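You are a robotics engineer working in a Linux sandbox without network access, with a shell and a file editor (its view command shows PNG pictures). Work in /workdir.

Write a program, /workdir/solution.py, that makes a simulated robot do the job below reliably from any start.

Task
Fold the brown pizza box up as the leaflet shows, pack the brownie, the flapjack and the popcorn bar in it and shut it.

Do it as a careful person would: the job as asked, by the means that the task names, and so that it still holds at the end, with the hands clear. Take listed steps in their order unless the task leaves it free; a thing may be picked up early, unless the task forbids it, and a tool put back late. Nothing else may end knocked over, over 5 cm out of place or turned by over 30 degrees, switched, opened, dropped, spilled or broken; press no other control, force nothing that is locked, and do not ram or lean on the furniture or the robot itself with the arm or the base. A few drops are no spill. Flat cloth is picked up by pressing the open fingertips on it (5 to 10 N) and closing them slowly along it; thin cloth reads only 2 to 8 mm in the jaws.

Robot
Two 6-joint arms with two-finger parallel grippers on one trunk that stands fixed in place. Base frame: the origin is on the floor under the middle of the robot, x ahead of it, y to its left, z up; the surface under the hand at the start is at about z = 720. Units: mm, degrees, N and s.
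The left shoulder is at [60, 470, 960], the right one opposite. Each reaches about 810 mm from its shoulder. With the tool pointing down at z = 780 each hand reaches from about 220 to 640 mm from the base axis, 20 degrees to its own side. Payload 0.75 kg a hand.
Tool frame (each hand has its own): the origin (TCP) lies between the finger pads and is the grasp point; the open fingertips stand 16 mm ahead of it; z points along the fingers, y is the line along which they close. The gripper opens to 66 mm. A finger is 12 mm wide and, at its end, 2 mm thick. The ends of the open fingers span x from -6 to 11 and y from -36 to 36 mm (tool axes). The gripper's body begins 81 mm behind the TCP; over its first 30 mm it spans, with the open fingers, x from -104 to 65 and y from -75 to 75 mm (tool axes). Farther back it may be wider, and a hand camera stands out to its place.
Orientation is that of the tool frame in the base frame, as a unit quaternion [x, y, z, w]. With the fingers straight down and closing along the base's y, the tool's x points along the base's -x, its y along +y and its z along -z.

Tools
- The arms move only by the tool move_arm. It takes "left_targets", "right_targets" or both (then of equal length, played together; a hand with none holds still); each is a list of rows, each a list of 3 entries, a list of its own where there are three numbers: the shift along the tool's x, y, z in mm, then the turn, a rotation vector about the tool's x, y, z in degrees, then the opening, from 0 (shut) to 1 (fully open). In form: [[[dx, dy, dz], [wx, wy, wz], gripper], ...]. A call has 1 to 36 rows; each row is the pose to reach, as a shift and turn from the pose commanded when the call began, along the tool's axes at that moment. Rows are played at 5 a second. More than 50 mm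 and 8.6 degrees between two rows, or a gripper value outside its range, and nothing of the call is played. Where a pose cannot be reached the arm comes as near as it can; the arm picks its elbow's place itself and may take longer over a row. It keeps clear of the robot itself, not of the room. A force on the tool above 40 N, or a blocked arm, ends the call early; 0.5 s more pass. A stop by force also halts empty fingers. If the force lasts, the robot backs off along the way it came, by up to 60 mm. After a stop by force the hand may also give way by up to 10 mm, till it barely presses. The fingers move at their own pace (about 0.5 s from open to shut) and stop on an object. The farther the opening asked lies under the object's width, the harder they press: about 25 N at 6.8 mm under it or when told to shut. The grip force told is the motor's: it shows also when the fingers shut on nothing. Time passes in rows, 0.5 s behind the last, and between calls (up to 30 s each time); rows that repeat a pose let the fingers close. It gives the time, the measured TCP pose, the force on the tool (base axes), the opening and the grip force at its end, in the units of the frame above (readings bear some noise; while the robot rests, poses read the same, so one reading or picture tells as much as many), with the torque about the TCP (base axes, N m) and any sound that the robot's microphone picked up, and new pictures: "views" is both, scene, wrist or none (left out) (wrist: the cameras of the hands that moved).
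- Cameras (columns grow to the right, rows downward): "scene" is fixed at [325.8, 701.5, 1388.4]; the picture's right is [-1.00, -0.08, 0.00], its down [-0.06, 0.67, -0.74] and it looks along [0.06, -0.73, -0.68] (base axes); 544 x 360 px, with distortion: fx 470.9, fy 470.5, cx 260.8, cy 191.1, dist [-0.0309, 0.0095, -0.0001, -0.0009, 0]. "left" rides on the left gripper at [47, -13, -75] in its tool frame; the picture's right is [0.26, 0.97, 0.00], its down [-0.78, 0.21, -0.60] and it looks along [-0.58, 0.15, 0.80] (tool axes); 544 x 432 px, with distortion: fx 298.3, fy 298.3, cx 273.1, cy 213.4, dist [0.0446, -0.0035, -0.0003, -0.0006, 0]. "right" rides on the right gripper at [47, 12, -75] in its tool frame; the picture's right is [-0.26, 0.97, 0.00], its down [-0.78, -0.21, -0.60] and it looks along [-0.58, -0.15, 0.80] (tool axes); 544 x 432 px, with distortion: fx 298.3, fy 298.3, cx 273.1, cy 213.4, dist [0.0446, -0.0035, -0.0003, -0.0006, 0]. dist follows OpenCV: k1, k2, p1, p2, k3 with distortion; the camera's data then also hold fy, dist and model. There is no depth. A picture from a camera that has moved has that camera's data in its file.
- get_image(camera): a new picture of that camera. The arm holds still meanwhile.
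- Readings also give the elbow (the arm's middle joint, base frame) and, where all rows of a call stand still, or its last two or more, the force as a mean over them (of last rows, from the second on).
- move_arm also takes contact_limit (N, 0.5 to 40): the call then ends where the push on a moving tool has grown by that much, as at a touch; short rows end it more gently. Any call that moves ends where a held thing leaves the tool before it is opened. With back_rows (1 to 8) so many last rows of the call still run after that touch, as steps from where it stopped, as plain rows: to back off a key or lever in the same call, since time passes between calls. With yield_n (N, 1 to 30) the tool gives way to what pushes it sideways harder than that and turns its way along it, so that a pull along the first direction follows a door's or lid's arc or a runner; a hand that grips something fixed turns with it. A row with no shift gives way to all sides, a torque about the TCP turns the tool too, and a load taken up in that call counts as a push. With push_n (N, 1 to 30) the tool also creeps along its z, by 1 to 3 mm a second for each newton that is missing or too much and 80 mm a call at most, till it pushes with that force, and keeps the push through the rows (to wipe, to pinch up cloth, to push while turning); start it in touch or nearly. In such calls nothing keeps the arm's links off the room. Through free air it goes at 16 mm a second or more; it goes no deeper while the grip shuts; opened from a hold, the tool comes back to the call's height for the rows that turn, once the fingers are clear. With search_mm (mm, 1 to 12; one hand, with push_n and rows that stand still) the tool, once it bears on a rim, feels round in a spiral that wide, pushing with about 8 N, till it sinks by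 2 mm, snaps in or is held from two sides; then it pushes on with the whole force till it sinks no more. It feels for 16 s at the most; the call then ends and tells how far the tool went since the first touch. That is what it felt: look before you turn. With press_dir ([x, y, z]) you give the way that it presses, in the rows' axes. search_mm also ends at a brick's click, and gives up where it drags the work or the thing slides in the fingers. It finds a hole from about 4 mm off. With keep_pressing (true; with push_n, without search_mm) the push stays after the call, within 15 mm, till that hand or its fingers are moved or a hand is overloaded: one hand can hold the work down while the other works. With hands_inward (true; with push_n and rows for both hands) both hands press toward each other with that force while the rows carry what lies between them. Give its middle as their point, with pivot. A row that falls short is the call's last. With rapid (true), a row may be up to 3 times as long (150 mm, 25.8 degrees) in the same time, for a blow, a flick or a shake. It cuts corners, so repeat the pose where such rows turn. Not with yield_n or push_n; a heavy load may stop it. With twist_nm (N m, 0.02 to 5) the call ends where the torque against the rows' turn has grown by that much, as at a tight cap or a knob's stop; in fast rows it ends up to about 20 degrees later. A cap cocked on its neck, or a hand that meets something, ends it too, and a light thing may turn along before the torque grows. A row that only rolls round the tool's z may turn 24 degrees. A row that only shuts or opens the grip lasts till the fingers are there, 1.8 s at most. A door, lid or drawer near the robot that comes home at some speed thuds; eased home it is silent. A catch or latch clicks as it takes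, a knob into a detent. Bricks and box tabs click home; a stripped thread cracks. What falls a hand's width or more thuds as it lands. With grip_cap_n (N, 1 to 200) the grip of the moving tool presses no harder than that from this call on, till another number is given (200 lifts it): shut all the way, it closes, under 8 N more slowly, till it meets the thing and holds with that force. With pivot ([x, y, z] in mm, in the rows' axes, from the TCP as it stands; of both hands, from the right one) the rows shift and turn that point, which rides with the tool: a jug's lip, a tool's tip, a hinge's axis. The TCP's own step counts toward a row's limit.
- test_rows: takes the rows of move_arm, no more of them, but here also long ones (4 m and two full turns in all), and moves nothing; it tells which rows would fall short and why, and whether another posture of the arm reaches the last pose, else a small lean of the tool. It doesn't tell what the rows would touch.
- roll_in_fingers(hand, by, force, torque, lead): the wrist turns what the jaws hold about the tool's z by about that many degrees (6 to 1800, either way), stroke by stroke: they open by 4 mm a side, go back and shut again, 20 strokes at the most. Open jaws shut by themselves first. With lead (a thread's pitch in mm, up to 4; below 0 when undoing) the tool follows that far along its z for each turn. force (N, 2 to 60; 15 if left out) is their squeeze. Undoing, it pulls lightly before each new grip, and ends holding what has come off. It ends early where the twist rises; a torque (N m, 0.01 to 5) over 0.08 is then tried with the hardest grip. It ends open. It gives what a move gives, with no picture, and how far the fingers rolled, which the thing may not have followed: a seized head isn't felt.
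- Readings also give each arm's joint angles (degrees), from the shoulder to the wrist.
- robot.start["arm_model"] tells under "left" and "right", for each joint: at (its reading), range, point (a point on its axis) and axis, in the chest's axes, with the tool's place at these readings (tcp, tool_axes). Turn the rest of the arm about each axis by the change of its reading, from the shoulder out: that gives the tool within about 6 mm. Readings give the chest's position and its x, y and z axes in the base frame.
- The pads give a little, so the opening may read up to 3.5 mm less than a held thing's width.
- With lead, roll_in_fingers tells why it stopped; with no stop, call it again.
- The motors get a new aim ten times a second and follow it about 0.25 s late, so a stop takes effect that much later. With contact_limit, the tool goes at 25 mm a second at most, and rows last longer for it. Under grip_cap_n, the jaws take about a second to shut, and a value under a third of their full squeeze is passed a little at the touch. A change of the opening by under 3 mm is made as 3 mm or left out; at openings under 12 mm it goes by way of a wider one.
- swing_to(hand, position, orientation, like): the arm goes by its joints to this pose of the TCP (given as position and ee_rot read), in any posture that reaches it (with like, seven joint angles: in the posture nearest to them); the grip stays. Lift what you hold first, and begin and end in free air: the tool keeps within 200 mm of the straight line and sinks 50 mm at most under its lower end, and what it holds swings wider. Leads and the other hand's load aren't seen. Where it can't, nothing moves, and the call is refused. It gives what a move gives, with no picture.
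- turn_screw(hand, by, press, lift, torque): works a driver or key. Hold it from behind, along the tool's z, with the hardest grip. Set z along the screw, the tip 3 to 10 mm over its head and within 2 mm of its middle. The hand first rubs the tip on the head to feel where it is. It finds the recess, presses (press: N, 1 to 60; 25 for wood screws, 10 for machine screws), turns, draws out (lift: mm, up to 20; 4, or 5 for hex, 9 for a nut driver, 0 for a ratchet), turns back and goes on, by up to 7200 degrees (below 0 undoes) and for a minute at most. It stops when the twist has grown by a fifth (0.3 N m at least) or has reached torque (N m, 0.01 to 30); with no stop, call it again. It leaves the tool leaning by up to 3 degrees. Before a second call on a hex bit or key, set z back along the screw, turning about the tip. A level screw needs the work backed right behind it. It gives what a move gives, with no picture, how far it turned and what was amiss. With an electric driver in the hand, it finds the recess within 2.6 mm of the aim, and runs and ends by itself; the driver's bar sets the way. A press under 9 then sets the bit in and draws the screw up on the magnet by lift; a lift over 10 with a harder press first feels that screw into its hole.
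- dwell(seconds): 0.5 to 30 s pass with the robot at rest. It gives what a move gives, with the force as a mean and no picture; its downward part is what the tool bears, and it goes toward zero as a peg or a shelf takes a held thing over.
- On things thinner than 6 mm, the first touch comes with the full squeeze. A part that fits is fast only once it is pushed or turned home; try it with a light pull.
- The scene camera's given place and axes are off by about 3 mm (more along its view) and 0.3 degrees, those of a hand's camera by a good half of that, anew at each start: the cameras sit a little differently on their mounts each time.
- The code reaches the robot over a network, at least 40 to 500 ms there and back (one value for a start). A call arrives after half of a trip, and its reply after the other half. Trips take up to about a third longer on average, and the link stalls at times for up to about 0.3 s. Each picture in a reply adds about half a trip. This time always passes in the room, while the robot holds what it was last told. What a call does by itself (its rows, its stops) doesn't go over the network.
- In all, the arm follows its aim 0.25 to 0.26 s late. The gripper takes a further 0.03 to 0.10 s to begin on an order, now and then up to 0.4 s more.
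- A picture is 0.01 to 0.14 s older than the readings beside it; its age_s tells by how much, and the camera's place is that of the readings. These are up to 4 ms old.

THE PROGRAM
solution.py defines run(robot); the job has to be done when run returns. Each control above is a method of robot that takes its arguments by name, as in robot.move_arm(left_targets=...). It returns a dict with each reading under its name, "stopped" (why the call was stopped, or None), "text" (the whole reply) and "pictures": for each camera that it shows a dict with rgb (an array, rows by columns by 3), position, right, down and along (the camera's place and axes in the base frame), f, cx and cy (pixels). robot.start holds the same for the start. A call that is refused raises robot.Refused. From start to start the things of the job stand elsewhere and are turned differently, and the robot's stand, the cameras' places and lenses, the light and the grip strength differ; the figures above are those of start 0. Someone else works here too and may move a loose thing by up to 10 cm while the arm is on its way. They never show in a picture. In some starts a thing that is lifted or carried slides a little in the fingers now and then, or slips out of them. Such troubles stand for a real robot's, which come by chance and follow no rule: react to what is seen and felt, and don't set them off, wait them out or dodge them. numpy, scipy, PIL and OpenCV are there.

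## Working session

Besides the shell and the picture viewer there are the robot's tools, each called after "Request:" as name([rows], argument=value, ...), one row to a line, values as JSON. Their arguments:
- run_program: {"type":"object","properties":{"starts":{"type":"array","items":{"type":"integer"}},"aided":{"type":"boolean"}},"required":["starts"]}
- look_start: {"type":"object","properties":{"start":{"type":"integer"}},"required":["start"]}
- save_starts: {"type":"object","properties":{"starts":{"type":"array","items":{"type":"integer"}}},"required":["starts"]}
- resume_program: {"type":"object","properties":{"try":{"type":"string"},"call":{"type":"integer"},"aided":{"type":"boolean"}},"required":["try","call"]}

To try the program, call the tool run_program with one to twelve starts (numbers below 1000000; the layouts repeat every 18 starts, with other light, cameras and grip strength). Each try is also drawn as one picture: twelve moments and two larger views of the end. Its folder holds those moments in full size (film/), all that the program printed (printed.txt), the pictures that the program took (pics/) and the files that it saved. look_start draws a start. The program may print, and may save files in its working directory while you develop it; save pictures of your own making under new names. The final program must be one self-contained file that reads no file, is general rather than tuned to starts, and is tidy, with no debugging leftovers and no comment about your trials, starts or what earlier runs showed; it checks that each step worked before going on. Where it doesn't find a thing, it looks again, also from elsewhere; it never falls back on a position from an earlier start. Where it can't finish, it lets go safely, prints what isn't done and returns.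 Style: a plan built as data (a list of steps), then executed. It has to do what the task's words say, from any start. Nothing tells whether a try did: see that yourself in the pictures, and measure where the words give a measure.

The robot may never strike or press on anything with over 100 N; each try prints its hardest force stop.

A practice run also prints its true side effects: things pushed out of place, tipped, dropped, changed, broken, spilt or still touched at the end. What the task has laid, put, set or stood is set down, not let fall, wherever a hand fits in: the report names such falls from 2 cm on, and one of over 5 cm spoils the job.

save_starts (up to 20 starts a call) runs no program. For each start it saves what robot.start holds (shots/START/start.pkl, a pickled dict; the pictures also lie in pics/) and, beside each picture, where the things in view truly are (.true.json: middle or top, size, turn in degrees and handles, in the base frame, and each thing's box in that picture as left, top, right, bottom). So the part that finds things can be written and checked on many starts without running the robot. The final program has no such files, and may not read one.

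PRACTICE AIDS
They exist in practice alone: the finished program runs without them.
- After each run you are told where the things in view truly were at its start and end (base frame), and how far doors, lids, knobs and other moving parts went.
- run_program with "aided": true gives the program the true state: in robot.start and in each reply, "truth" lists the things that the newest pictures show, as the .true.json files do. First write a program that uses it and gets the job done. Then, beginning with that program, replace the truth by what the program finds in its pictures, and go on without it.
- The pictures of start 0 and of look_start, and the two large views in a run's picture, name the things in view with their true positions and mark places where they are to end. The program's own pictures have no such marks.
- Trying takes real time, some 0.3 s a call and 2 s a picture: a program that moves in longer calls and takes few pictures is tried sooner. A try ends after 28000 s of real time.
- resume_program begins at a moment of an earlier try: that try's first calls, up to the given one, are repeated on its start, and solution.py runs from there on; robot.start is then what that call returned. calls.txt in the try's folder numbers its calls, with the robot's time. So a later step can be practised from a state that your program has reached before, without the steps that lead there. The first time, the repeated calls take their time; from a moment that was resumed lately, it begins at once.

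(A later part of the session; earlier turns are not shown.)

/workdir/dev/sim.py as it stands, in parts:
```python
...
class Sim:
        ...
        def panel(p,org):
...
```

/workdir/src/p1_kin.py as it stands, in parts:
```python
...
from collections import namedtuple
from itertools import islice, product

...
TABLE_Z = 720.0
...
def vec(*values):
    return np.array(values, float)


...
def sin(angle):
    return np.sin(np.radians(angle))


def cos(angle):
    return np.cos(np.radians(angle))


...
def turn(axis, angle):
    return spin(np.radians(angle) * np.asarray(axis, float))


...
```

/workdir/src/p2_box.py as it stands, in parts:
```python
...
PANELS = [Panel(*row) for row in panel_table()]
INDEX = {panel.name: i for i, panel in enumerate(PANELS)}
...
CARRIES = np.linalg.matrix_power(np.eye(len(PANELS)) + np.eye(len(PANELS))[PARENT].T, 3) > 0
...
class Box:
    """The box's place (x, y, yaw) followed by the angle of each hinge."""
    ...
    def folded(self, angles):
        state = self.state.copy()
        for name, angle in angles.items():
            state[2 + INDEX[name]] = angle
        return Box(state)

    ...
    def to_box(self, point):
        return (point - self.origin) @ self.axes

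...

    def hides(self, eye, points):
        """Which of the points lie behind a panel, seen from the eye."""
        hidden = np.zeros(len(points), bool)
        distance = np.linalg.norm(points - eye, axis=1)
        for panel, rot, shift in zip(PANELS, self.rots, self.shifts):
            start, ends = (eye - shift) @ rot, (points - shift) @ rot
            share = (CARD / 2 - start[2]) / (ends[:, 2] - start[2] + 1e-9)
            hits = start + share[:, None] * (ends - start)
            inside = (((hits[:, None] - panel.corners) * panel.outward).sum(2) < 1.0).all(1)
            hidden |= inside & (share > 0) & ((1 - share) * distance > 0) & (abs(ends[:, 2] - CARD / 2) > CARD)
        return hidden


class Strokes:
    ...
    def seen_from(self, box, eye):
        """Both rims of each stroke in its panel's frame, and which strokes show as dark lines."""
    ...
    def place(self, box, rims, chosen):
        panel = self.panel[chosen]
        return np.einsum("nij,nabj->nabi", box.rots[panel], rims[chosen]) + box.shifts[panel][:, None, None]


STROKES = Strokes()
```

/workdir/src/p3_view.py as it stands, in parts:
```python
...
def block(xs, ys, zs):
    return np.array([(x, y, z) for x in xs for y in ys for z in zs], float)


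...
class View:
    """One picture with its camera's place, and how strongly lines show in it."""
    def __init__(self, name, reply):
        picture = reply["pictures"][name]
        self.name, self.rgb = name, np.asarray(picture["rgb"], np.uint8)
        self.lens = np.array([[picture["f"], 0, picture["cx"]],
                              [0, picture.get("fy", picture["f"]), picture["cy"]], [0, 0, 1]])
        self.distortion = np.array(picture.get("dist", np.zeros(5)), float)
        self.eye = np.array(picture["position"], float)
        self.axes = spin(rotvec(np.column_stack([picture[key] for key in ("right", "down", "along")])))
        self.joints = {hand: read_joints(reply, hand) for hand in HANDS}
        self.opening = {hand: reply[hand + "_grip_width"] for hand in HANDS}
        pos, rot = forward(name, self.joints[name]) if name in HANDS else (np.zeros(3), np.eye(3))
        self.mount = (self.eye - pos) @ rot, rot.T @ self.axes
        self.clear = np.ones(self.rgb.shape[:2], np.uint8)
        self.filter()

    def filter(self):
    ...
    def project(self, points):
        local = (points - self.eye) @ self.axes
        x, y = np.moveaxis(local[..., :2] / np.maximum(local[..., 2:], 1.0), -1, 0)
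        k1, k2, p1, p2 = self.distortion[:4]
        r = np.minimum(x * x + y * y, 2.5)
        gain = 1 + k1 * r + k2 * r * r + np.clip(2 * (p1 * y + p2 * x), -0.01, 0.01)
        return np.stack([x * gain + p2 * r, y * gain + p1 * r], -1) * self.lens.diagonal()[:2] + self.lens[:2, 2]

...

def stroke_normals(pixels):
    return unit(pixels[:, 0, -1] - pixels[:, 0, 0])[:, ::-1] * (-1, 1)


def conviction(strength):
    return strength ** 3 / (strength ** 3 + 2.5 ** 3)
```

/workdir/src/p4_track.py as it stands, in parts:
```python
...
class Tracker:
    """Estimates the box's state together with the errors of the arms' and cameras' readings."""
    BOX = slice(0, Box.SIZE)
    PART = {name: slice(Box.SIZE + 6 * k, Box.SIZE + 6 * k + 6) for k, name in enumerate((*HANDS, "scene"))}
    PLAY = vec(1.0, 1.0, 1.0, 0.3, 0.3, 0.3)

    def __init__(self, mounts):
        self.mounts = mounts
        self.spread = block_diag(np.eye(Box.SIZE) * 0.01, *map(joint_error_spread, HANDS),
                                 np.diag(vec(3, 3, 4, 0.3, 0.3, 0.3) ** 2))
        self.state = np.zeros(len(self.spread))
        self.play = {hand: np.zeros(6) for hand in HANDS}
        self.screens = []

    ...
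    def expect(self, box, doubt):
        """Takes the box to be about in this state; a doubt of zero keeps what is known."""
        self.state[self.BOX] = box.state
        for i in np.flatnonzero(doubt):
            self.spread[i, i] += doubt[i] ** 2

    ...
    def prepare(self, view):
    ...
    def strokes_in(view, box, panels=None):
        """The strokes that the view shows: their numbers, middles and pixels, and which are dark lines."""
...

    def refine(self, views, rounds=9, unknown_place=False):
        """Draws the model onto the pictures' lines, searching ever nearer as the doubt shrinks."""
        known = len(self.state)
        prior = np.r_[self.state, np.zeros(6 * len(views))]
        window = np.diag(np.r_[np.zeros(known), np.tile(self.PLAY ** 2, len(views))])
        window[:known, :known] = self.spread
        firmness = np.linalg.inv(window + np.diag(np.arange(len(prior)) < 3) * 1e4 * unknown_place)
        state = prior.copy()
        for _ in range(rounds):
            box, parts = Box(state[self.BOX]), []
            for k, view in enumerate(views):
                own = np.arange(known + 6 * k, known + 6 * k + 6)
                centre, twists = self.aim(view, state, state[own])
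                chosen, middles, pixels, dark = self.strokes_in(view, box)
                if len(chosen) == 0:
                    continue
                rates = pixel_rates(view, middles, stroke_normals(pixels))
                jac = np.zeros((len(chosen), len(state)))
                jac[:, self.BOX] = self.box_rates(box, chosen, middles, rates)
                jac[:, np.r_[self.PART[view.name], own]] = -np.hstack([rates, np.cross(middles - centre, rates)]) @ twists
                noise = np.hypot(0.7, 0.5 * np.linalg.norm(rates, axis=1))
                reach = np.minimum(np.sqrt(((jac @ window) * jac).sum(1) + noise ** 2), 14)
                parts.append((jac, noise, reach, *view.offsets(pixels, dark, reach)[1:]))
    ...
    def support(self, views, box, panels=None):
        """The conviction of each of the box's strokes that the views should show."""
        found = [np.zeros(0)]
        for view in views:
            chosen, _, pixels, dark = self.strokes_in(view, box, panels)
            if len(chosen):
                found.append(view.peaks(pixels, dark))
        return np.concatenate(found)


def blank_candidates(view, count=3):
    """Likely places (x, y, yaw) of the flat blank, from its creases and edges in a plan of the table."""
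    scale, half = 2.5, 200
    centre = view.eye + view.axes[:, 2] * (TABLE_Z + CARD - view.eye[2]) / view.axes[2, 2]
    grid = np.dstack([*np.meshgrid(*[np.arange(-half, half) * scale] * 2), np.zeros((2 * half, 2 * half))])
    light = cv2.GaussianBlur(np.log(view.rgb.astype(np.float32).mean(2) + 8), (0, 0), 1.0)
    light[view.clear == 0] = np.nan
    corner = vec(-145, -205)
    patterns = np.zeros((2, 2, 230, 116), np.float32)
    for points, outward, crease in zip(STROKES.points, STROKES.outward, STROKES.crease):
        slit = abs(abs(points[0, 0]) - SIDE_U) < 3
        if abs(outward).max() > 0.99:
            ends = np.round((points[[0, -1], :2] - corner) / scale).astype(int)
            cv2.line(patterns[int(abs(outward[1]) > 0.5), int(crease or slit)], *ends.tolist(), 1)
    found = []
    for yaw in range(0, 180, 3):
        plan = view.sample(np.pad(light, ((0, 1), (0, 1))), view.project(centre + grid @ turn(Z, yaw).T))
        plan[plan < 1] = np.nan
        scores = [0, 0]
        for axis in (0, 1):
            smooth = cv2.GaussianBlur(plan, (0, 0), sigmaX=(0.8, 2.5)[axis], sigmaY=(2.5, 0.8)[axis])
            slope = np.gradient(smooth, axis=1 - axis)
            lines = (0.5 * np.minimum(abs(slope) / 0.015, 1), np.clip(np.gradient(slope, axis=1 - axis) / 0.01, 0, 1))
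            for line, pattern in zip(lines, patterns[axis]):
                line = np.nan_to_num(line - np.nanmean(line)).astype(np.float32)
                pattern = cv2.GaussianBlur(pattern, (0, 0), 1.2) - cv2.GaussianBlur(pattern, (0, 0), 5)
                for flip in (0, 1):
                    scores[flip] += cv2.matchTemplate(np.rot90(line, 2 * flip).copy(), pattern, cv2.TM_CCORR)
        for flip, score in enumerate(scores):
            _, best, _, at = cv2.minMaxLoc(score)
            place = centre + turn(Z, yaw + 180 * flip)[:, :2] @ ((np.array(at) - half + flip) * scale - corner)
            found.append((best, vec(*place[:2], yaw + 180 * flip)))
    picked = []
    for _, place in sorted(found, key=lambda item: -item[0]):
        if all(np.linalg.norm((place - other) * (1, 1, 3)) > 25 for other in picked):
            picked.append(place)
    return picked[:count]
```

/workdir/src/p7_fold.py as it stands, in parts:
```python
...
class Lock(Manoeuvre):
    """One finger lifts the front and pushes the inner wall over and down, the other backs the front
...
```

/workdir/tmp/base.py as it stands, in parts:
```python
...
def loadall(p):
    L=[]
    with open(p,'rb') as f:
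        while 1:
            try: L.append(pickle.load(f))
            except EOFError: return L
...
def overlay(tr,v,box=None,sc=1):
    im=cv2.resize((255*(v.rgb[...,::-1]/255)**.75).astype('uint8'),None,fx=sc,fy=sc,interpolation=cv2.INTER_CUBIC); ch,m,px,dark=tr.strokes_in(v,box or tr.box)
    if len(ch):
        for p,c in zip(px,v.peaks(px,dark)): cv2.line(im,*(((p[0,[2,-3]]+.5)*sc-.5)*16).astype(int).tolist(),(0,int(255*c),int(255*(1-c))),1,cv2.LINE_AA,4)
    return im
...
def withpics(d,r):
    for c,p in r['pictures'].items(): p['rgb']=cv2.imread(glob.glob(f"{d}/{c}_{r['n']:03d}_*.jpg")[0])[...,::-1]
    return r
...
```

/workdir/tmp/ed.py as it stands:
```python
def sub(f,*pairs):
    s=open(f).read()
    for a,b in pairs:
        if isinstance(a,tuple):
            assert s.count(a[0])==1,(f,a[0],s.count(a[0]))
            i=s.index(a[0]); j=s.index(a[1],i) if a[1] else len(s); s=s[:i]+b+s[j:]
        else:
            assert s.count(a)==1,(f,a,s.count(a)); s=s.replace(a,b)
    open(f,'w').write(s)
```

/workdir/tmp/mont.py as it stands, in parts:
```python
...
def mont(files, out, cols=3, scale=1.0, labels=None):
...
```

```bash
cd /workdir && export OMP_NUM_THREADS=1 && python3 - <<'E'
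exec(open('tmp/ed.py').read())
sub('src/p3_view.py',
('''        self.clear = np.ones(self.rgb.shape[:2], np.uint8)
        self.filter()
''','''        self.clear, self.charts = np.ones(self.rgb.shape[:2], np.uint8), {}
        self.filter()
'''),
('''

def stroke_normals(pixels):''','''
    def chart(self, tolerance):
        """For twelve directions, at half size: how much likelier a line runs near a pixel than around it."""
        if not self.charts:
            small = cv2.resize(np.dstack([*self.slopes, self.bends[0]]), None, fx=0.5, fy=0.5)
            layers = []
            for nx, ny in ((-sin(angle), cos(angle)) for angle in range(0, 180, 15)):
                brush = cv2.warpAffine(np.ones((1, 7), np.float32), np.array([[ny, nx, 3 - 3 * ny], [-nx, ny, 3 + 3 * nx]]), (7, 7))
                mix = block_diag(np.kron([[nx], [ny]], np.eye(3)), [[nx * nx], [2 * nx * ny], [ny * ny]])
                lines = cv2.filter2D(small @ mix.astype(np.float32), -1, brush / brush.sum())
                level = np.maximum(np.sqrt((lines * lines) @ np.float32([1, 1, 1, 0])), lines[..., 3])
                layers.append(conviction(np.maximum(level - 0.7 * cv2.blur(level, (7, 7)), 0) * 1.3))
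            self.charts[0] = np.array(layers) * self.clear[::2, ::2]
        if tolerance not in self.charts:
            size, clear = 2 * tolerance - 1, self.clear[::2, ::2].astype(np.float32)
            near = [cv2.GaussianBlur(cv2.dilate(layer, np.ones((size, size))), (0, 0), 0.3 + 0.4 * tolerance) * clear
                    for layer in self.charts[0]]
            around = cv2.blur(clear, (41, 41)) + 1e-3
            self.charts[tolerance] = np.array([(layer - cv2.blur(layer, (41, 41)) / around - 0.1) * clear for layer in near])
        return self.charts[tolerance]

    def evidence(self, ends, slack):
        """What the chart says for short lines (..., 2, 3), which may lie off by `slack` mm."""
        pixels = self.project(ends).astype(np.float32)
        scale = self.lens[0, 0] / np.linalg.norm(ends.reshape(-1, 3)[::7] - self.eye, axis=1).mean()
        chart = self.chart(int(np.clip(round(0.5 + slack * scale / 2), 1, 5)))
        along, middle = pixels[..., 1, :] - pixels[..., 0, :], (pixels[..., 1, :] + pixels[..., 0, :] + 1) / 4
        direction = np.round(np.arctan2(along[..., 1], along[..., 0]) * 12 / np.pi).astype(int) % 12
        column, row = (np.clip(middle[..., k], 0, chart.shape[2 - k] - 1).astype(int) for k in (0, 1))
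        return chart[direction, row, column]


def stroke_normals(pixels):'''))
sub('src/p4_track.py',
('''        return np.concatenate(found)
''','''        return np.concatenate(found)

    def likely_places(self, views, panels, slid):
        """The places within `slid` mm at which these panels' strokes meet the most lines."""
        box, step = self.box, max(slid / 22, 2)
        shifts = np.arange(-(slid // step), slid // step + 1) * step
        places = box.state[:3] + block(shifts, shifts, shifts[abs(shifts) <= 0.62 * slid] / 2)
        scores = np.zeros(len(places))
        for view in views:
            rims = STROKES.place(box, STROKES.seen_from(box, view.eye)[0], panels[STROKES.panel])[:, 0, ::8]
            scores += place_scores(view, box.to_box(rims[~box.hides(view.eye, rims.mean(1))]), places, step)
        return [Box(np.r_[place, box.state[3:]]) for place in best_apart(places, scores, (1, 1, 2), 2.2 * step, 3)]

    def likely_fold(self, views, ranges):
        """The box with these hinges as far through their ranges as meets the most lines."""
        moved = CARRIES[[INDEX[name] for name in ranges]].any(0)
        low, high = np.array(list(ranges.values()), float).T
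        lever = 190 if moved[INDEX["lid"]] else 80 if moved[INDEX["front"]] else 55
        boxes = [self.box.folded(dict(zip(ranges, angles)))
                 for angles in np.linspace(low, high, int(np.radians((high - low).sum()) * lever / 2) + 2)]
        scores = np.zeros(len(boxes))
        for view in views:
            rims = np.array([STROKES.place(box, STROKES.seen_from(box, view.eye)[0], moved[STROKES.panel])[:, 0, ::8]
                             for box in boxes])
            hidden = boxes[0].hides(view.eye, rims.mean(2).reshape(-1, 3), ~moved).reshape(len(boxes), -1)
            scores += (view.evidence(rims, 2) * ~hidden).sum(1)
        return boxes[scores.argmax()], scores.max()

    def locate(self, views, ranges, slid):
        """Finds the box within `slid` mm and its hinges within their ranges; gives how well it fits."""
        loose = np.array([panel.name in ranges for panel in PANELS])
        fixed = ~CARRIES[loose].any(0)
        wobble = (abs(self.box.state[3:]) > 2) * self.WOBBLE * (1 if slid > 5 else 0.2)
        before, best = (self.state, self.spread, dict(self.play)), (-np.inf,)
        for box in self.likely_places(views, fixed, slid) if slid > 5 else [self.box]:
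            self.state, self.spread = before[0].copy(), before[1].copy()
            self.expect(box, np.r_[min(slid, 2.5) * vec(1, 1, 0.4), wobble])
            if ranges:
                known = self.spread
                self.refine(views, 3, fixed, slid > 5)
                for names in [ranges] * (len(ranges) > 1) + [[name] for name in ranges]:
                    self.state[self.BOX] = self.likely_fold(views, {name: ranges[name] for name in names})[0].state
                self.state[Box.SIZE:], self.spread = before[0][Box.SIZE:], known
                self.expect(self.box, np.r_[0, 0, 3 * loose])
            self.refine(views, 6, unknown_place=slid > 5)
            support = self.support(views, self.box)
            best = max(best, ((support - 0.4).sum(), support.sum() / (len(support) + 5), self.state, self.spread),
                       key=lambda found: found[0])
            if best[1] > self.GOOD:
                break
        _, fit, self.state, self.spread = best
        return fit


def place_scores(view, lines, places, slack):
    """The view's evidence for a thing with these short lines, in each place (x, y, yaw) on the table."""
    scores = np.zeros(len(places))
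    for yaw in np.unique(places[:, 2]):
        which = places[:, 2] == yaw
        origins = places[which] * (1, 1, 0) + TABLE_Z * Z
        scores[which] = view.evidence(origins[:, None, None] + lines @ turn(Z, yaw).T, slack).sum(1)
    return scores


def best_apart(places, scores, weights, apart, count):
    picked, scores = [], scores.copy()
    for _ in range(count):
        picked.append(places[scores.argmax()])
        scores[np.linalg.norm((places - picked[-1]) * weights, axis=1) < apart] = -np.inf
    return picked
'''),
('def refine(self, views, rounds=9, unknown_place=False):','def refine(self, views, rounds=9, panels=None, unknown_place=False):'),
('chosen, middles, pixels, dark = self.strokes_in(view, box)\n                if len','chosen, middles, pixels, dark = self.strokes_in(view, box, panels)\n                if len'),
('''    PLAY = vec(1.0, 1.0, 1.0, 0.3, 0.3, 0.3)
''','''    PLAY, GOOD = vec(1.0, 1.0, 1.0, 0.3, 0.3, 0.3), 0.68
    WOBBLE = np.array([1.0 if panel.name in ("back", "lid", "top", "inner") else 3.5 for panel in PANELS[1:]])
'''))
sub('src/p2_box.py',
('''    def hides(self, eye, points):
        """Which of the points lie behind a panel, seen from the eye."""''','''    def hides(self, eye, points, panels=(True,) * len(PANELS)):
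        """Which of the points lie behind one of these panels, seen from the eye."""'''),
('for panel, rot, shift in zip(PANELS, self.rots, self.shifts):\n            start','for panel, rot, shift in compress(zip(PANELS, self.rots, self.shifts), panels):\n            start'))
sub('src/p1_kin.py',('import islice, product','import compress, islice, product'))
E
cat > dev/replay.py <<'E'
# replay.py RUNGLOB [from to] : own tracking over the logged looks; prints looks that differ from the truth
exec(open('/workdir/tmp/base.py').read()); import os; np.set_printoptions(precision=1); cv2.setNumThreads(1)
exec(os.environ.get('X',''))
ABB=lambda n:''.join(w[0] for w in n.split()).upper() if ' ' in n else n
SH={'front wall':'front','wall top':'top','inner wall':'inner','back wall':'back','lid':'lid','lid flap':'flap','right side':'near side','right front ear':'near front ear','right back ear':'near back ear','right lid wing':'near wing','left side':'far side','left front ear':'far front ear','left back ear':'far back ear','left lid wing':'far wing'}
def look_views(d,R,l,tr): return [tr.prepare(View([*R[n]['pictures']][0],{**R[l['base']],**withpics(d,R[n])})) for n in l['calls']]
def one(d):
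    R=loadall(d+'/log.pkl'); L=loadall(d+'/looks.pkl'); a,b=map(int,sys.argv[2:4]) if len(sys.argv)>3 else (0,len(L)); out=[d[-12:]]; tr=Tracker(L[0]['mounts']); tr.state,tr.spread=[x.copy() for x in L[a]['prior']]; S=[]; ims=[]
    for k in range(a,b):
        l=L[k]; t=time.process_time()
        if k and abs(l['prior'][0][:3]-L[k-1]['post'][0][:3]).max()>.01: tr.state[:3]=l['prior'][0][:3]
        rg=dict(l['ranges'])
        for n in list(rg):
            if n.endswith('side') and rg[n][1]>100: rg.update({n[:-4]+e+' ear':(-45,3) for e in('front','back')})
            if n=='front': rg={h:(0,100) for h in Lock.HINGES}
        vs=look_views(d,R,l,tr); fit=tr.locate(vs,rg,l['slid']); t=time.process_time()-t; B=tr.box
        fresh={SH[x['name'][16:]]:x['now'] for n in l['calls'] for x in R[n].get('truth',[]) if x['name'][16:] in SH}
        e=B.state[:3]-l['box']-l['bias']; bad={n:(B[n],x) for n,x in fresh.items() if abs(B[n]-x)>(5 if n in rg else 9) and n not in('top','inner')}
        if 'top' in fresh and 'inner' in fresh and abs(B['top']+B['inner']-fresh['top']-fresh['inner'])>5: bad['ti']=B['top']+B['inner'],fresh['top']+fresh['inner']
        lost=np.linalg.norm(e*(1,1,2))>4.5; S.append((fit,t,lost,bool(bad),np.linalg.norm(e[:2])))
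        if lost or bad or fit<.55 or len(sys.argv)>3:
            sp=tr.support(vs,B,np.array([p.name in rg for p in PANELS])) if rg else np.zeros(0)
            out.append(f"{k} {l['tag']} {''.join(v.name[0] for v in vs)} fit{fit:.2f} e{e} "+' '.join(f"{ABB(n)}{'*'*(n in rg)} {x:.0f}/{y:.0f}" for n,(x,y) in bad.items())+(f' p{sp.mean():.2f}/{len(sp)}' if len(sp) else ''))
        if len(sys.argv)>3: ims+=[overlay(tr,v) for v in vs]
        if lost: tr.state,tr.spread=[x.copy() for x in l['post']]
        if lost or bad: tr.state[:Box.SIZE]=tr.box.folded(fresh).state
    if ims: mont(ims,'/workdir/tmp/a.png',3,1)
    S=np.array(S); out[0]+=f' n{len(S)} fit {np.percentile(S[:,0],[2,10,50])*100} t{S[:,1].mean():.1f} lost{S[:,2].sum():.0f} bad{S[:,3].sum():.0f} e{np.median(S[:,4]):.1f}'
    return '\n  '.join(out)
if __name__=='__main__':
    import multiprocessing as mp
    for r in mp.Pool(2).imap(one,sorted(glob.glob(f'/workdir/runs/{sys.argv[1]}'))): print(r,flush=True)
E
cat tmp/mont.py | head -12; time python3 dev/replay.py '026_start3'
```

```text
import cv2, numpy as np, sys
def mont(files, out, cols=3, scale=1.0, labels=None):
    ims=[cv2.imread(f) if isinstance(f,str) else f for f in files]
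    h=max(i.shape[0] for i in ims); w=max(i.shape[1] for i in ims)
    rows=(len(ims)+cols-1)//cols
    M=np.zeros((rows*h,cols*w,3),np.uint8)
    for k,i in enumerate(ims):
        M[k//cols*h:k//cols*h+i.shape[0],k%cols*w:k%cols*w+i.shape[1]]=i
        lab=labels[k] if labels else (files[k].split('/')[-1] if isinstance(files[k],str) else str(k))
        cv2.putText(M,str(lab),(k%cols*w+4,k//cols*h+16),0,0.55,(0,255,255),1)
    if scale!=1: M=cv2.resize(M,None,fx=scale,fy=scale,interpolation=cv2.INTER_CUBIC if scale>1 else cv2.INTER_AREA)
    cv2.imwrite(out,M)
s/026_start3 n74 fit [51.5 71.4 78.7] t0.9 lost1 bad15 e0.9
  7 s0 rs fit0.67 e[0.5 0.8 0.1] FS* 4/10 p0.97/15
  11 s1 rls fit0.78 e[0.9 0.  0.8] FBE* -1/-14 p0.88/29
  15 s2 lr fit0.72 e[0.7 2.5 0.3] NS 0/17
  35 s8 ls fit0.76 e[-0.4  0.9 -0.1] ti 10/16 p0.81/43
  37 s9 lrs fit0.28 e[-55.9  34.7  24. ] NFE 79/90 front* 82/89 FFE 79/90 ti 87/179 p0.17/27
  39 s10 rs fit0.83 e[ 1.3 -0.8 -0.4] FW* 10/0 p0.83/19
  41 s10 rs fit0.85 e[ 1.1 -0.1  0.2] FW* 14/0 p0.86/16
  47 s10 rs fit0.81 e[-0.1 -0.3  0.1] FW* 81/30 p0.94/11
  55 s11 r fit0.84 e[ 0.   0.7 -0.4] ti 174/179
  57 s11 rs fit0.85 e[-0.4 -1.5 -0.2] NW* 7/23 p0.95/15
  59 s11 rs fit0.82 e[-1.2 -1.7  0.4] NW* 82/64 p0.87/15
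  62 s12 r fit0.45 e[-0.6 -0.7 -0.2] 
  63 s12 rs fit0.78 e[-0.4 -1.1 -0.3] flap* 15/22 p0.99/13
  65 s12 rs fit0.77 e[ 0.5 -0.3 -0.2] flap* 56/63 p0.82/15
  67 s12 rs fit0.80 e[ 0.9  0.2 -0.1] flap* 88/93 p1.00/14
  73 s14 rls fit0.78 e[-1.8  1.5 -0.2] lid* 88/8 p0.69/34
real	1m47.135s
user	1m4.868s
sys	0m1.083s
```

```bash
cd /workdir; ps aux | grep -E 'loc.py|python' | grep -v grep | head; wc -l src/* dev/*.py; grep -E '!|HIT|FAILED' tmp/loc1.txt | cut -c1-220 | head -40; tail -3 tmp/loc1.txt | cut -c1-300
```

```text
   118 src/p1_kin.py
   139 src/p2_box.py
   154 src/p3_view.py
   284 src/p4_track.py
    18 src/p4b_things.py
   153 src/p5_rig.py
   122 src/p6_plan.py
   523 src/p7_fold.py
   201 src/p9_job.py
    67 dev/aided.py
    16 dev/e1.py
    35 dev/e2.py
    25 dev/e3.py
    31 dev/e4.py
    27 dev/e5.py
    22 dev/e6.py
    30 dev/e7.py
    24 dev/e8.py
    61 dev/flat0.py
    54 dev/hook.py
    26 dev/kin0.py
    25 dev/lib0.py
    60 dev/lib1.py
    43 dev/loc.py
    42 dev/lock.py
    10 dev/mk.py
    27 dev/oracle.py
    26 dev/pinch.py
    32 dev/replay.py
    13 dev/room.py
    13 dev/room2.py
   126 dev/sim.py
     4 dev/tail.py
    29 dev/x0.py
  2580 total
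2: 1146s (294) FS=18, FS=92, -, NS=18 FS=88, NS=91 FS=80, NS=89 FS=85, NS=87 FS=90 FBE=105, NS=91 NBE=101 FS=88, NS=89 FS=92 FFE=97, -, NS=92 NFE=98 NBE=90 FS=89, inner=2 NS=90, -, inner=4, top=8 inner=10, front=90 top=9
4: 789s (225) FS=19, drag[ 362. -176.  194.], FS=90, -, NS=18 FS=87, NS=91, NS=89 FS=88, NS=87 FBE=103, FS=91, NS=89 NBE=103 FS=88, FS=86, FFE=95, -, NS=91 NFE=98, top=7 inner=14 NS=88, -, !a move was cut short (force), 
2: 1146s (294) FS=18, FS=92, -, NS=18 FS=88, NS=91 FS=80, NS=89 FS=85, NS=87 FS=90 FBE=105, NS=91 NBE=101 FS=88, NS=89 FS=92 FFE=97, -, NS=92 NFE=98 NBE=90 FS=89, inner=2 NS=90, -, inner=4, top=8 inner=10, front=90 top=90 inner=90 NS=90 NFE=90 FS=90 FFE=90 FBE=98, FW=26, FW=31, FW=71, FW=103, FS=92 
3: 1195s (249) FS=17, FS=93, FS=91, NS=17 FS=89, NS=92, FS=93, NS=88 FS=92 FBE=103, -, NS=92 NBE=104 FS=90, NS=90 FFE=98, NS=92 NFE=97 FS=89, -, NS=89, -, top=5 inner=12, front=90 top=89 inner=90 NS=90 NFE=90 NBE=104 FS=90 FFE=90 FBE=104, -, FW=25, FW=33, FW=71, FW=104, -, NW=19 FW=101, NW=25, NW=31
4: 789s (225) FS=19, drag[ 362. -176.  194.], FS=90, -, NS=18 FS=87, NS=91, NS=89 FS=88, NS=87 FBE=103, FS=91, NS=89 NBE=103 FS=88, FS=86, FFE=95, -, NS=91 NFE=98, top=7 inner=14 NS=88, -, !a move was cut short (force), front=90 top=90 inner=90 NS=90 NFE=90 FS=90 FFE=90, FW=25, FW=37, FW=81, !a move
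```

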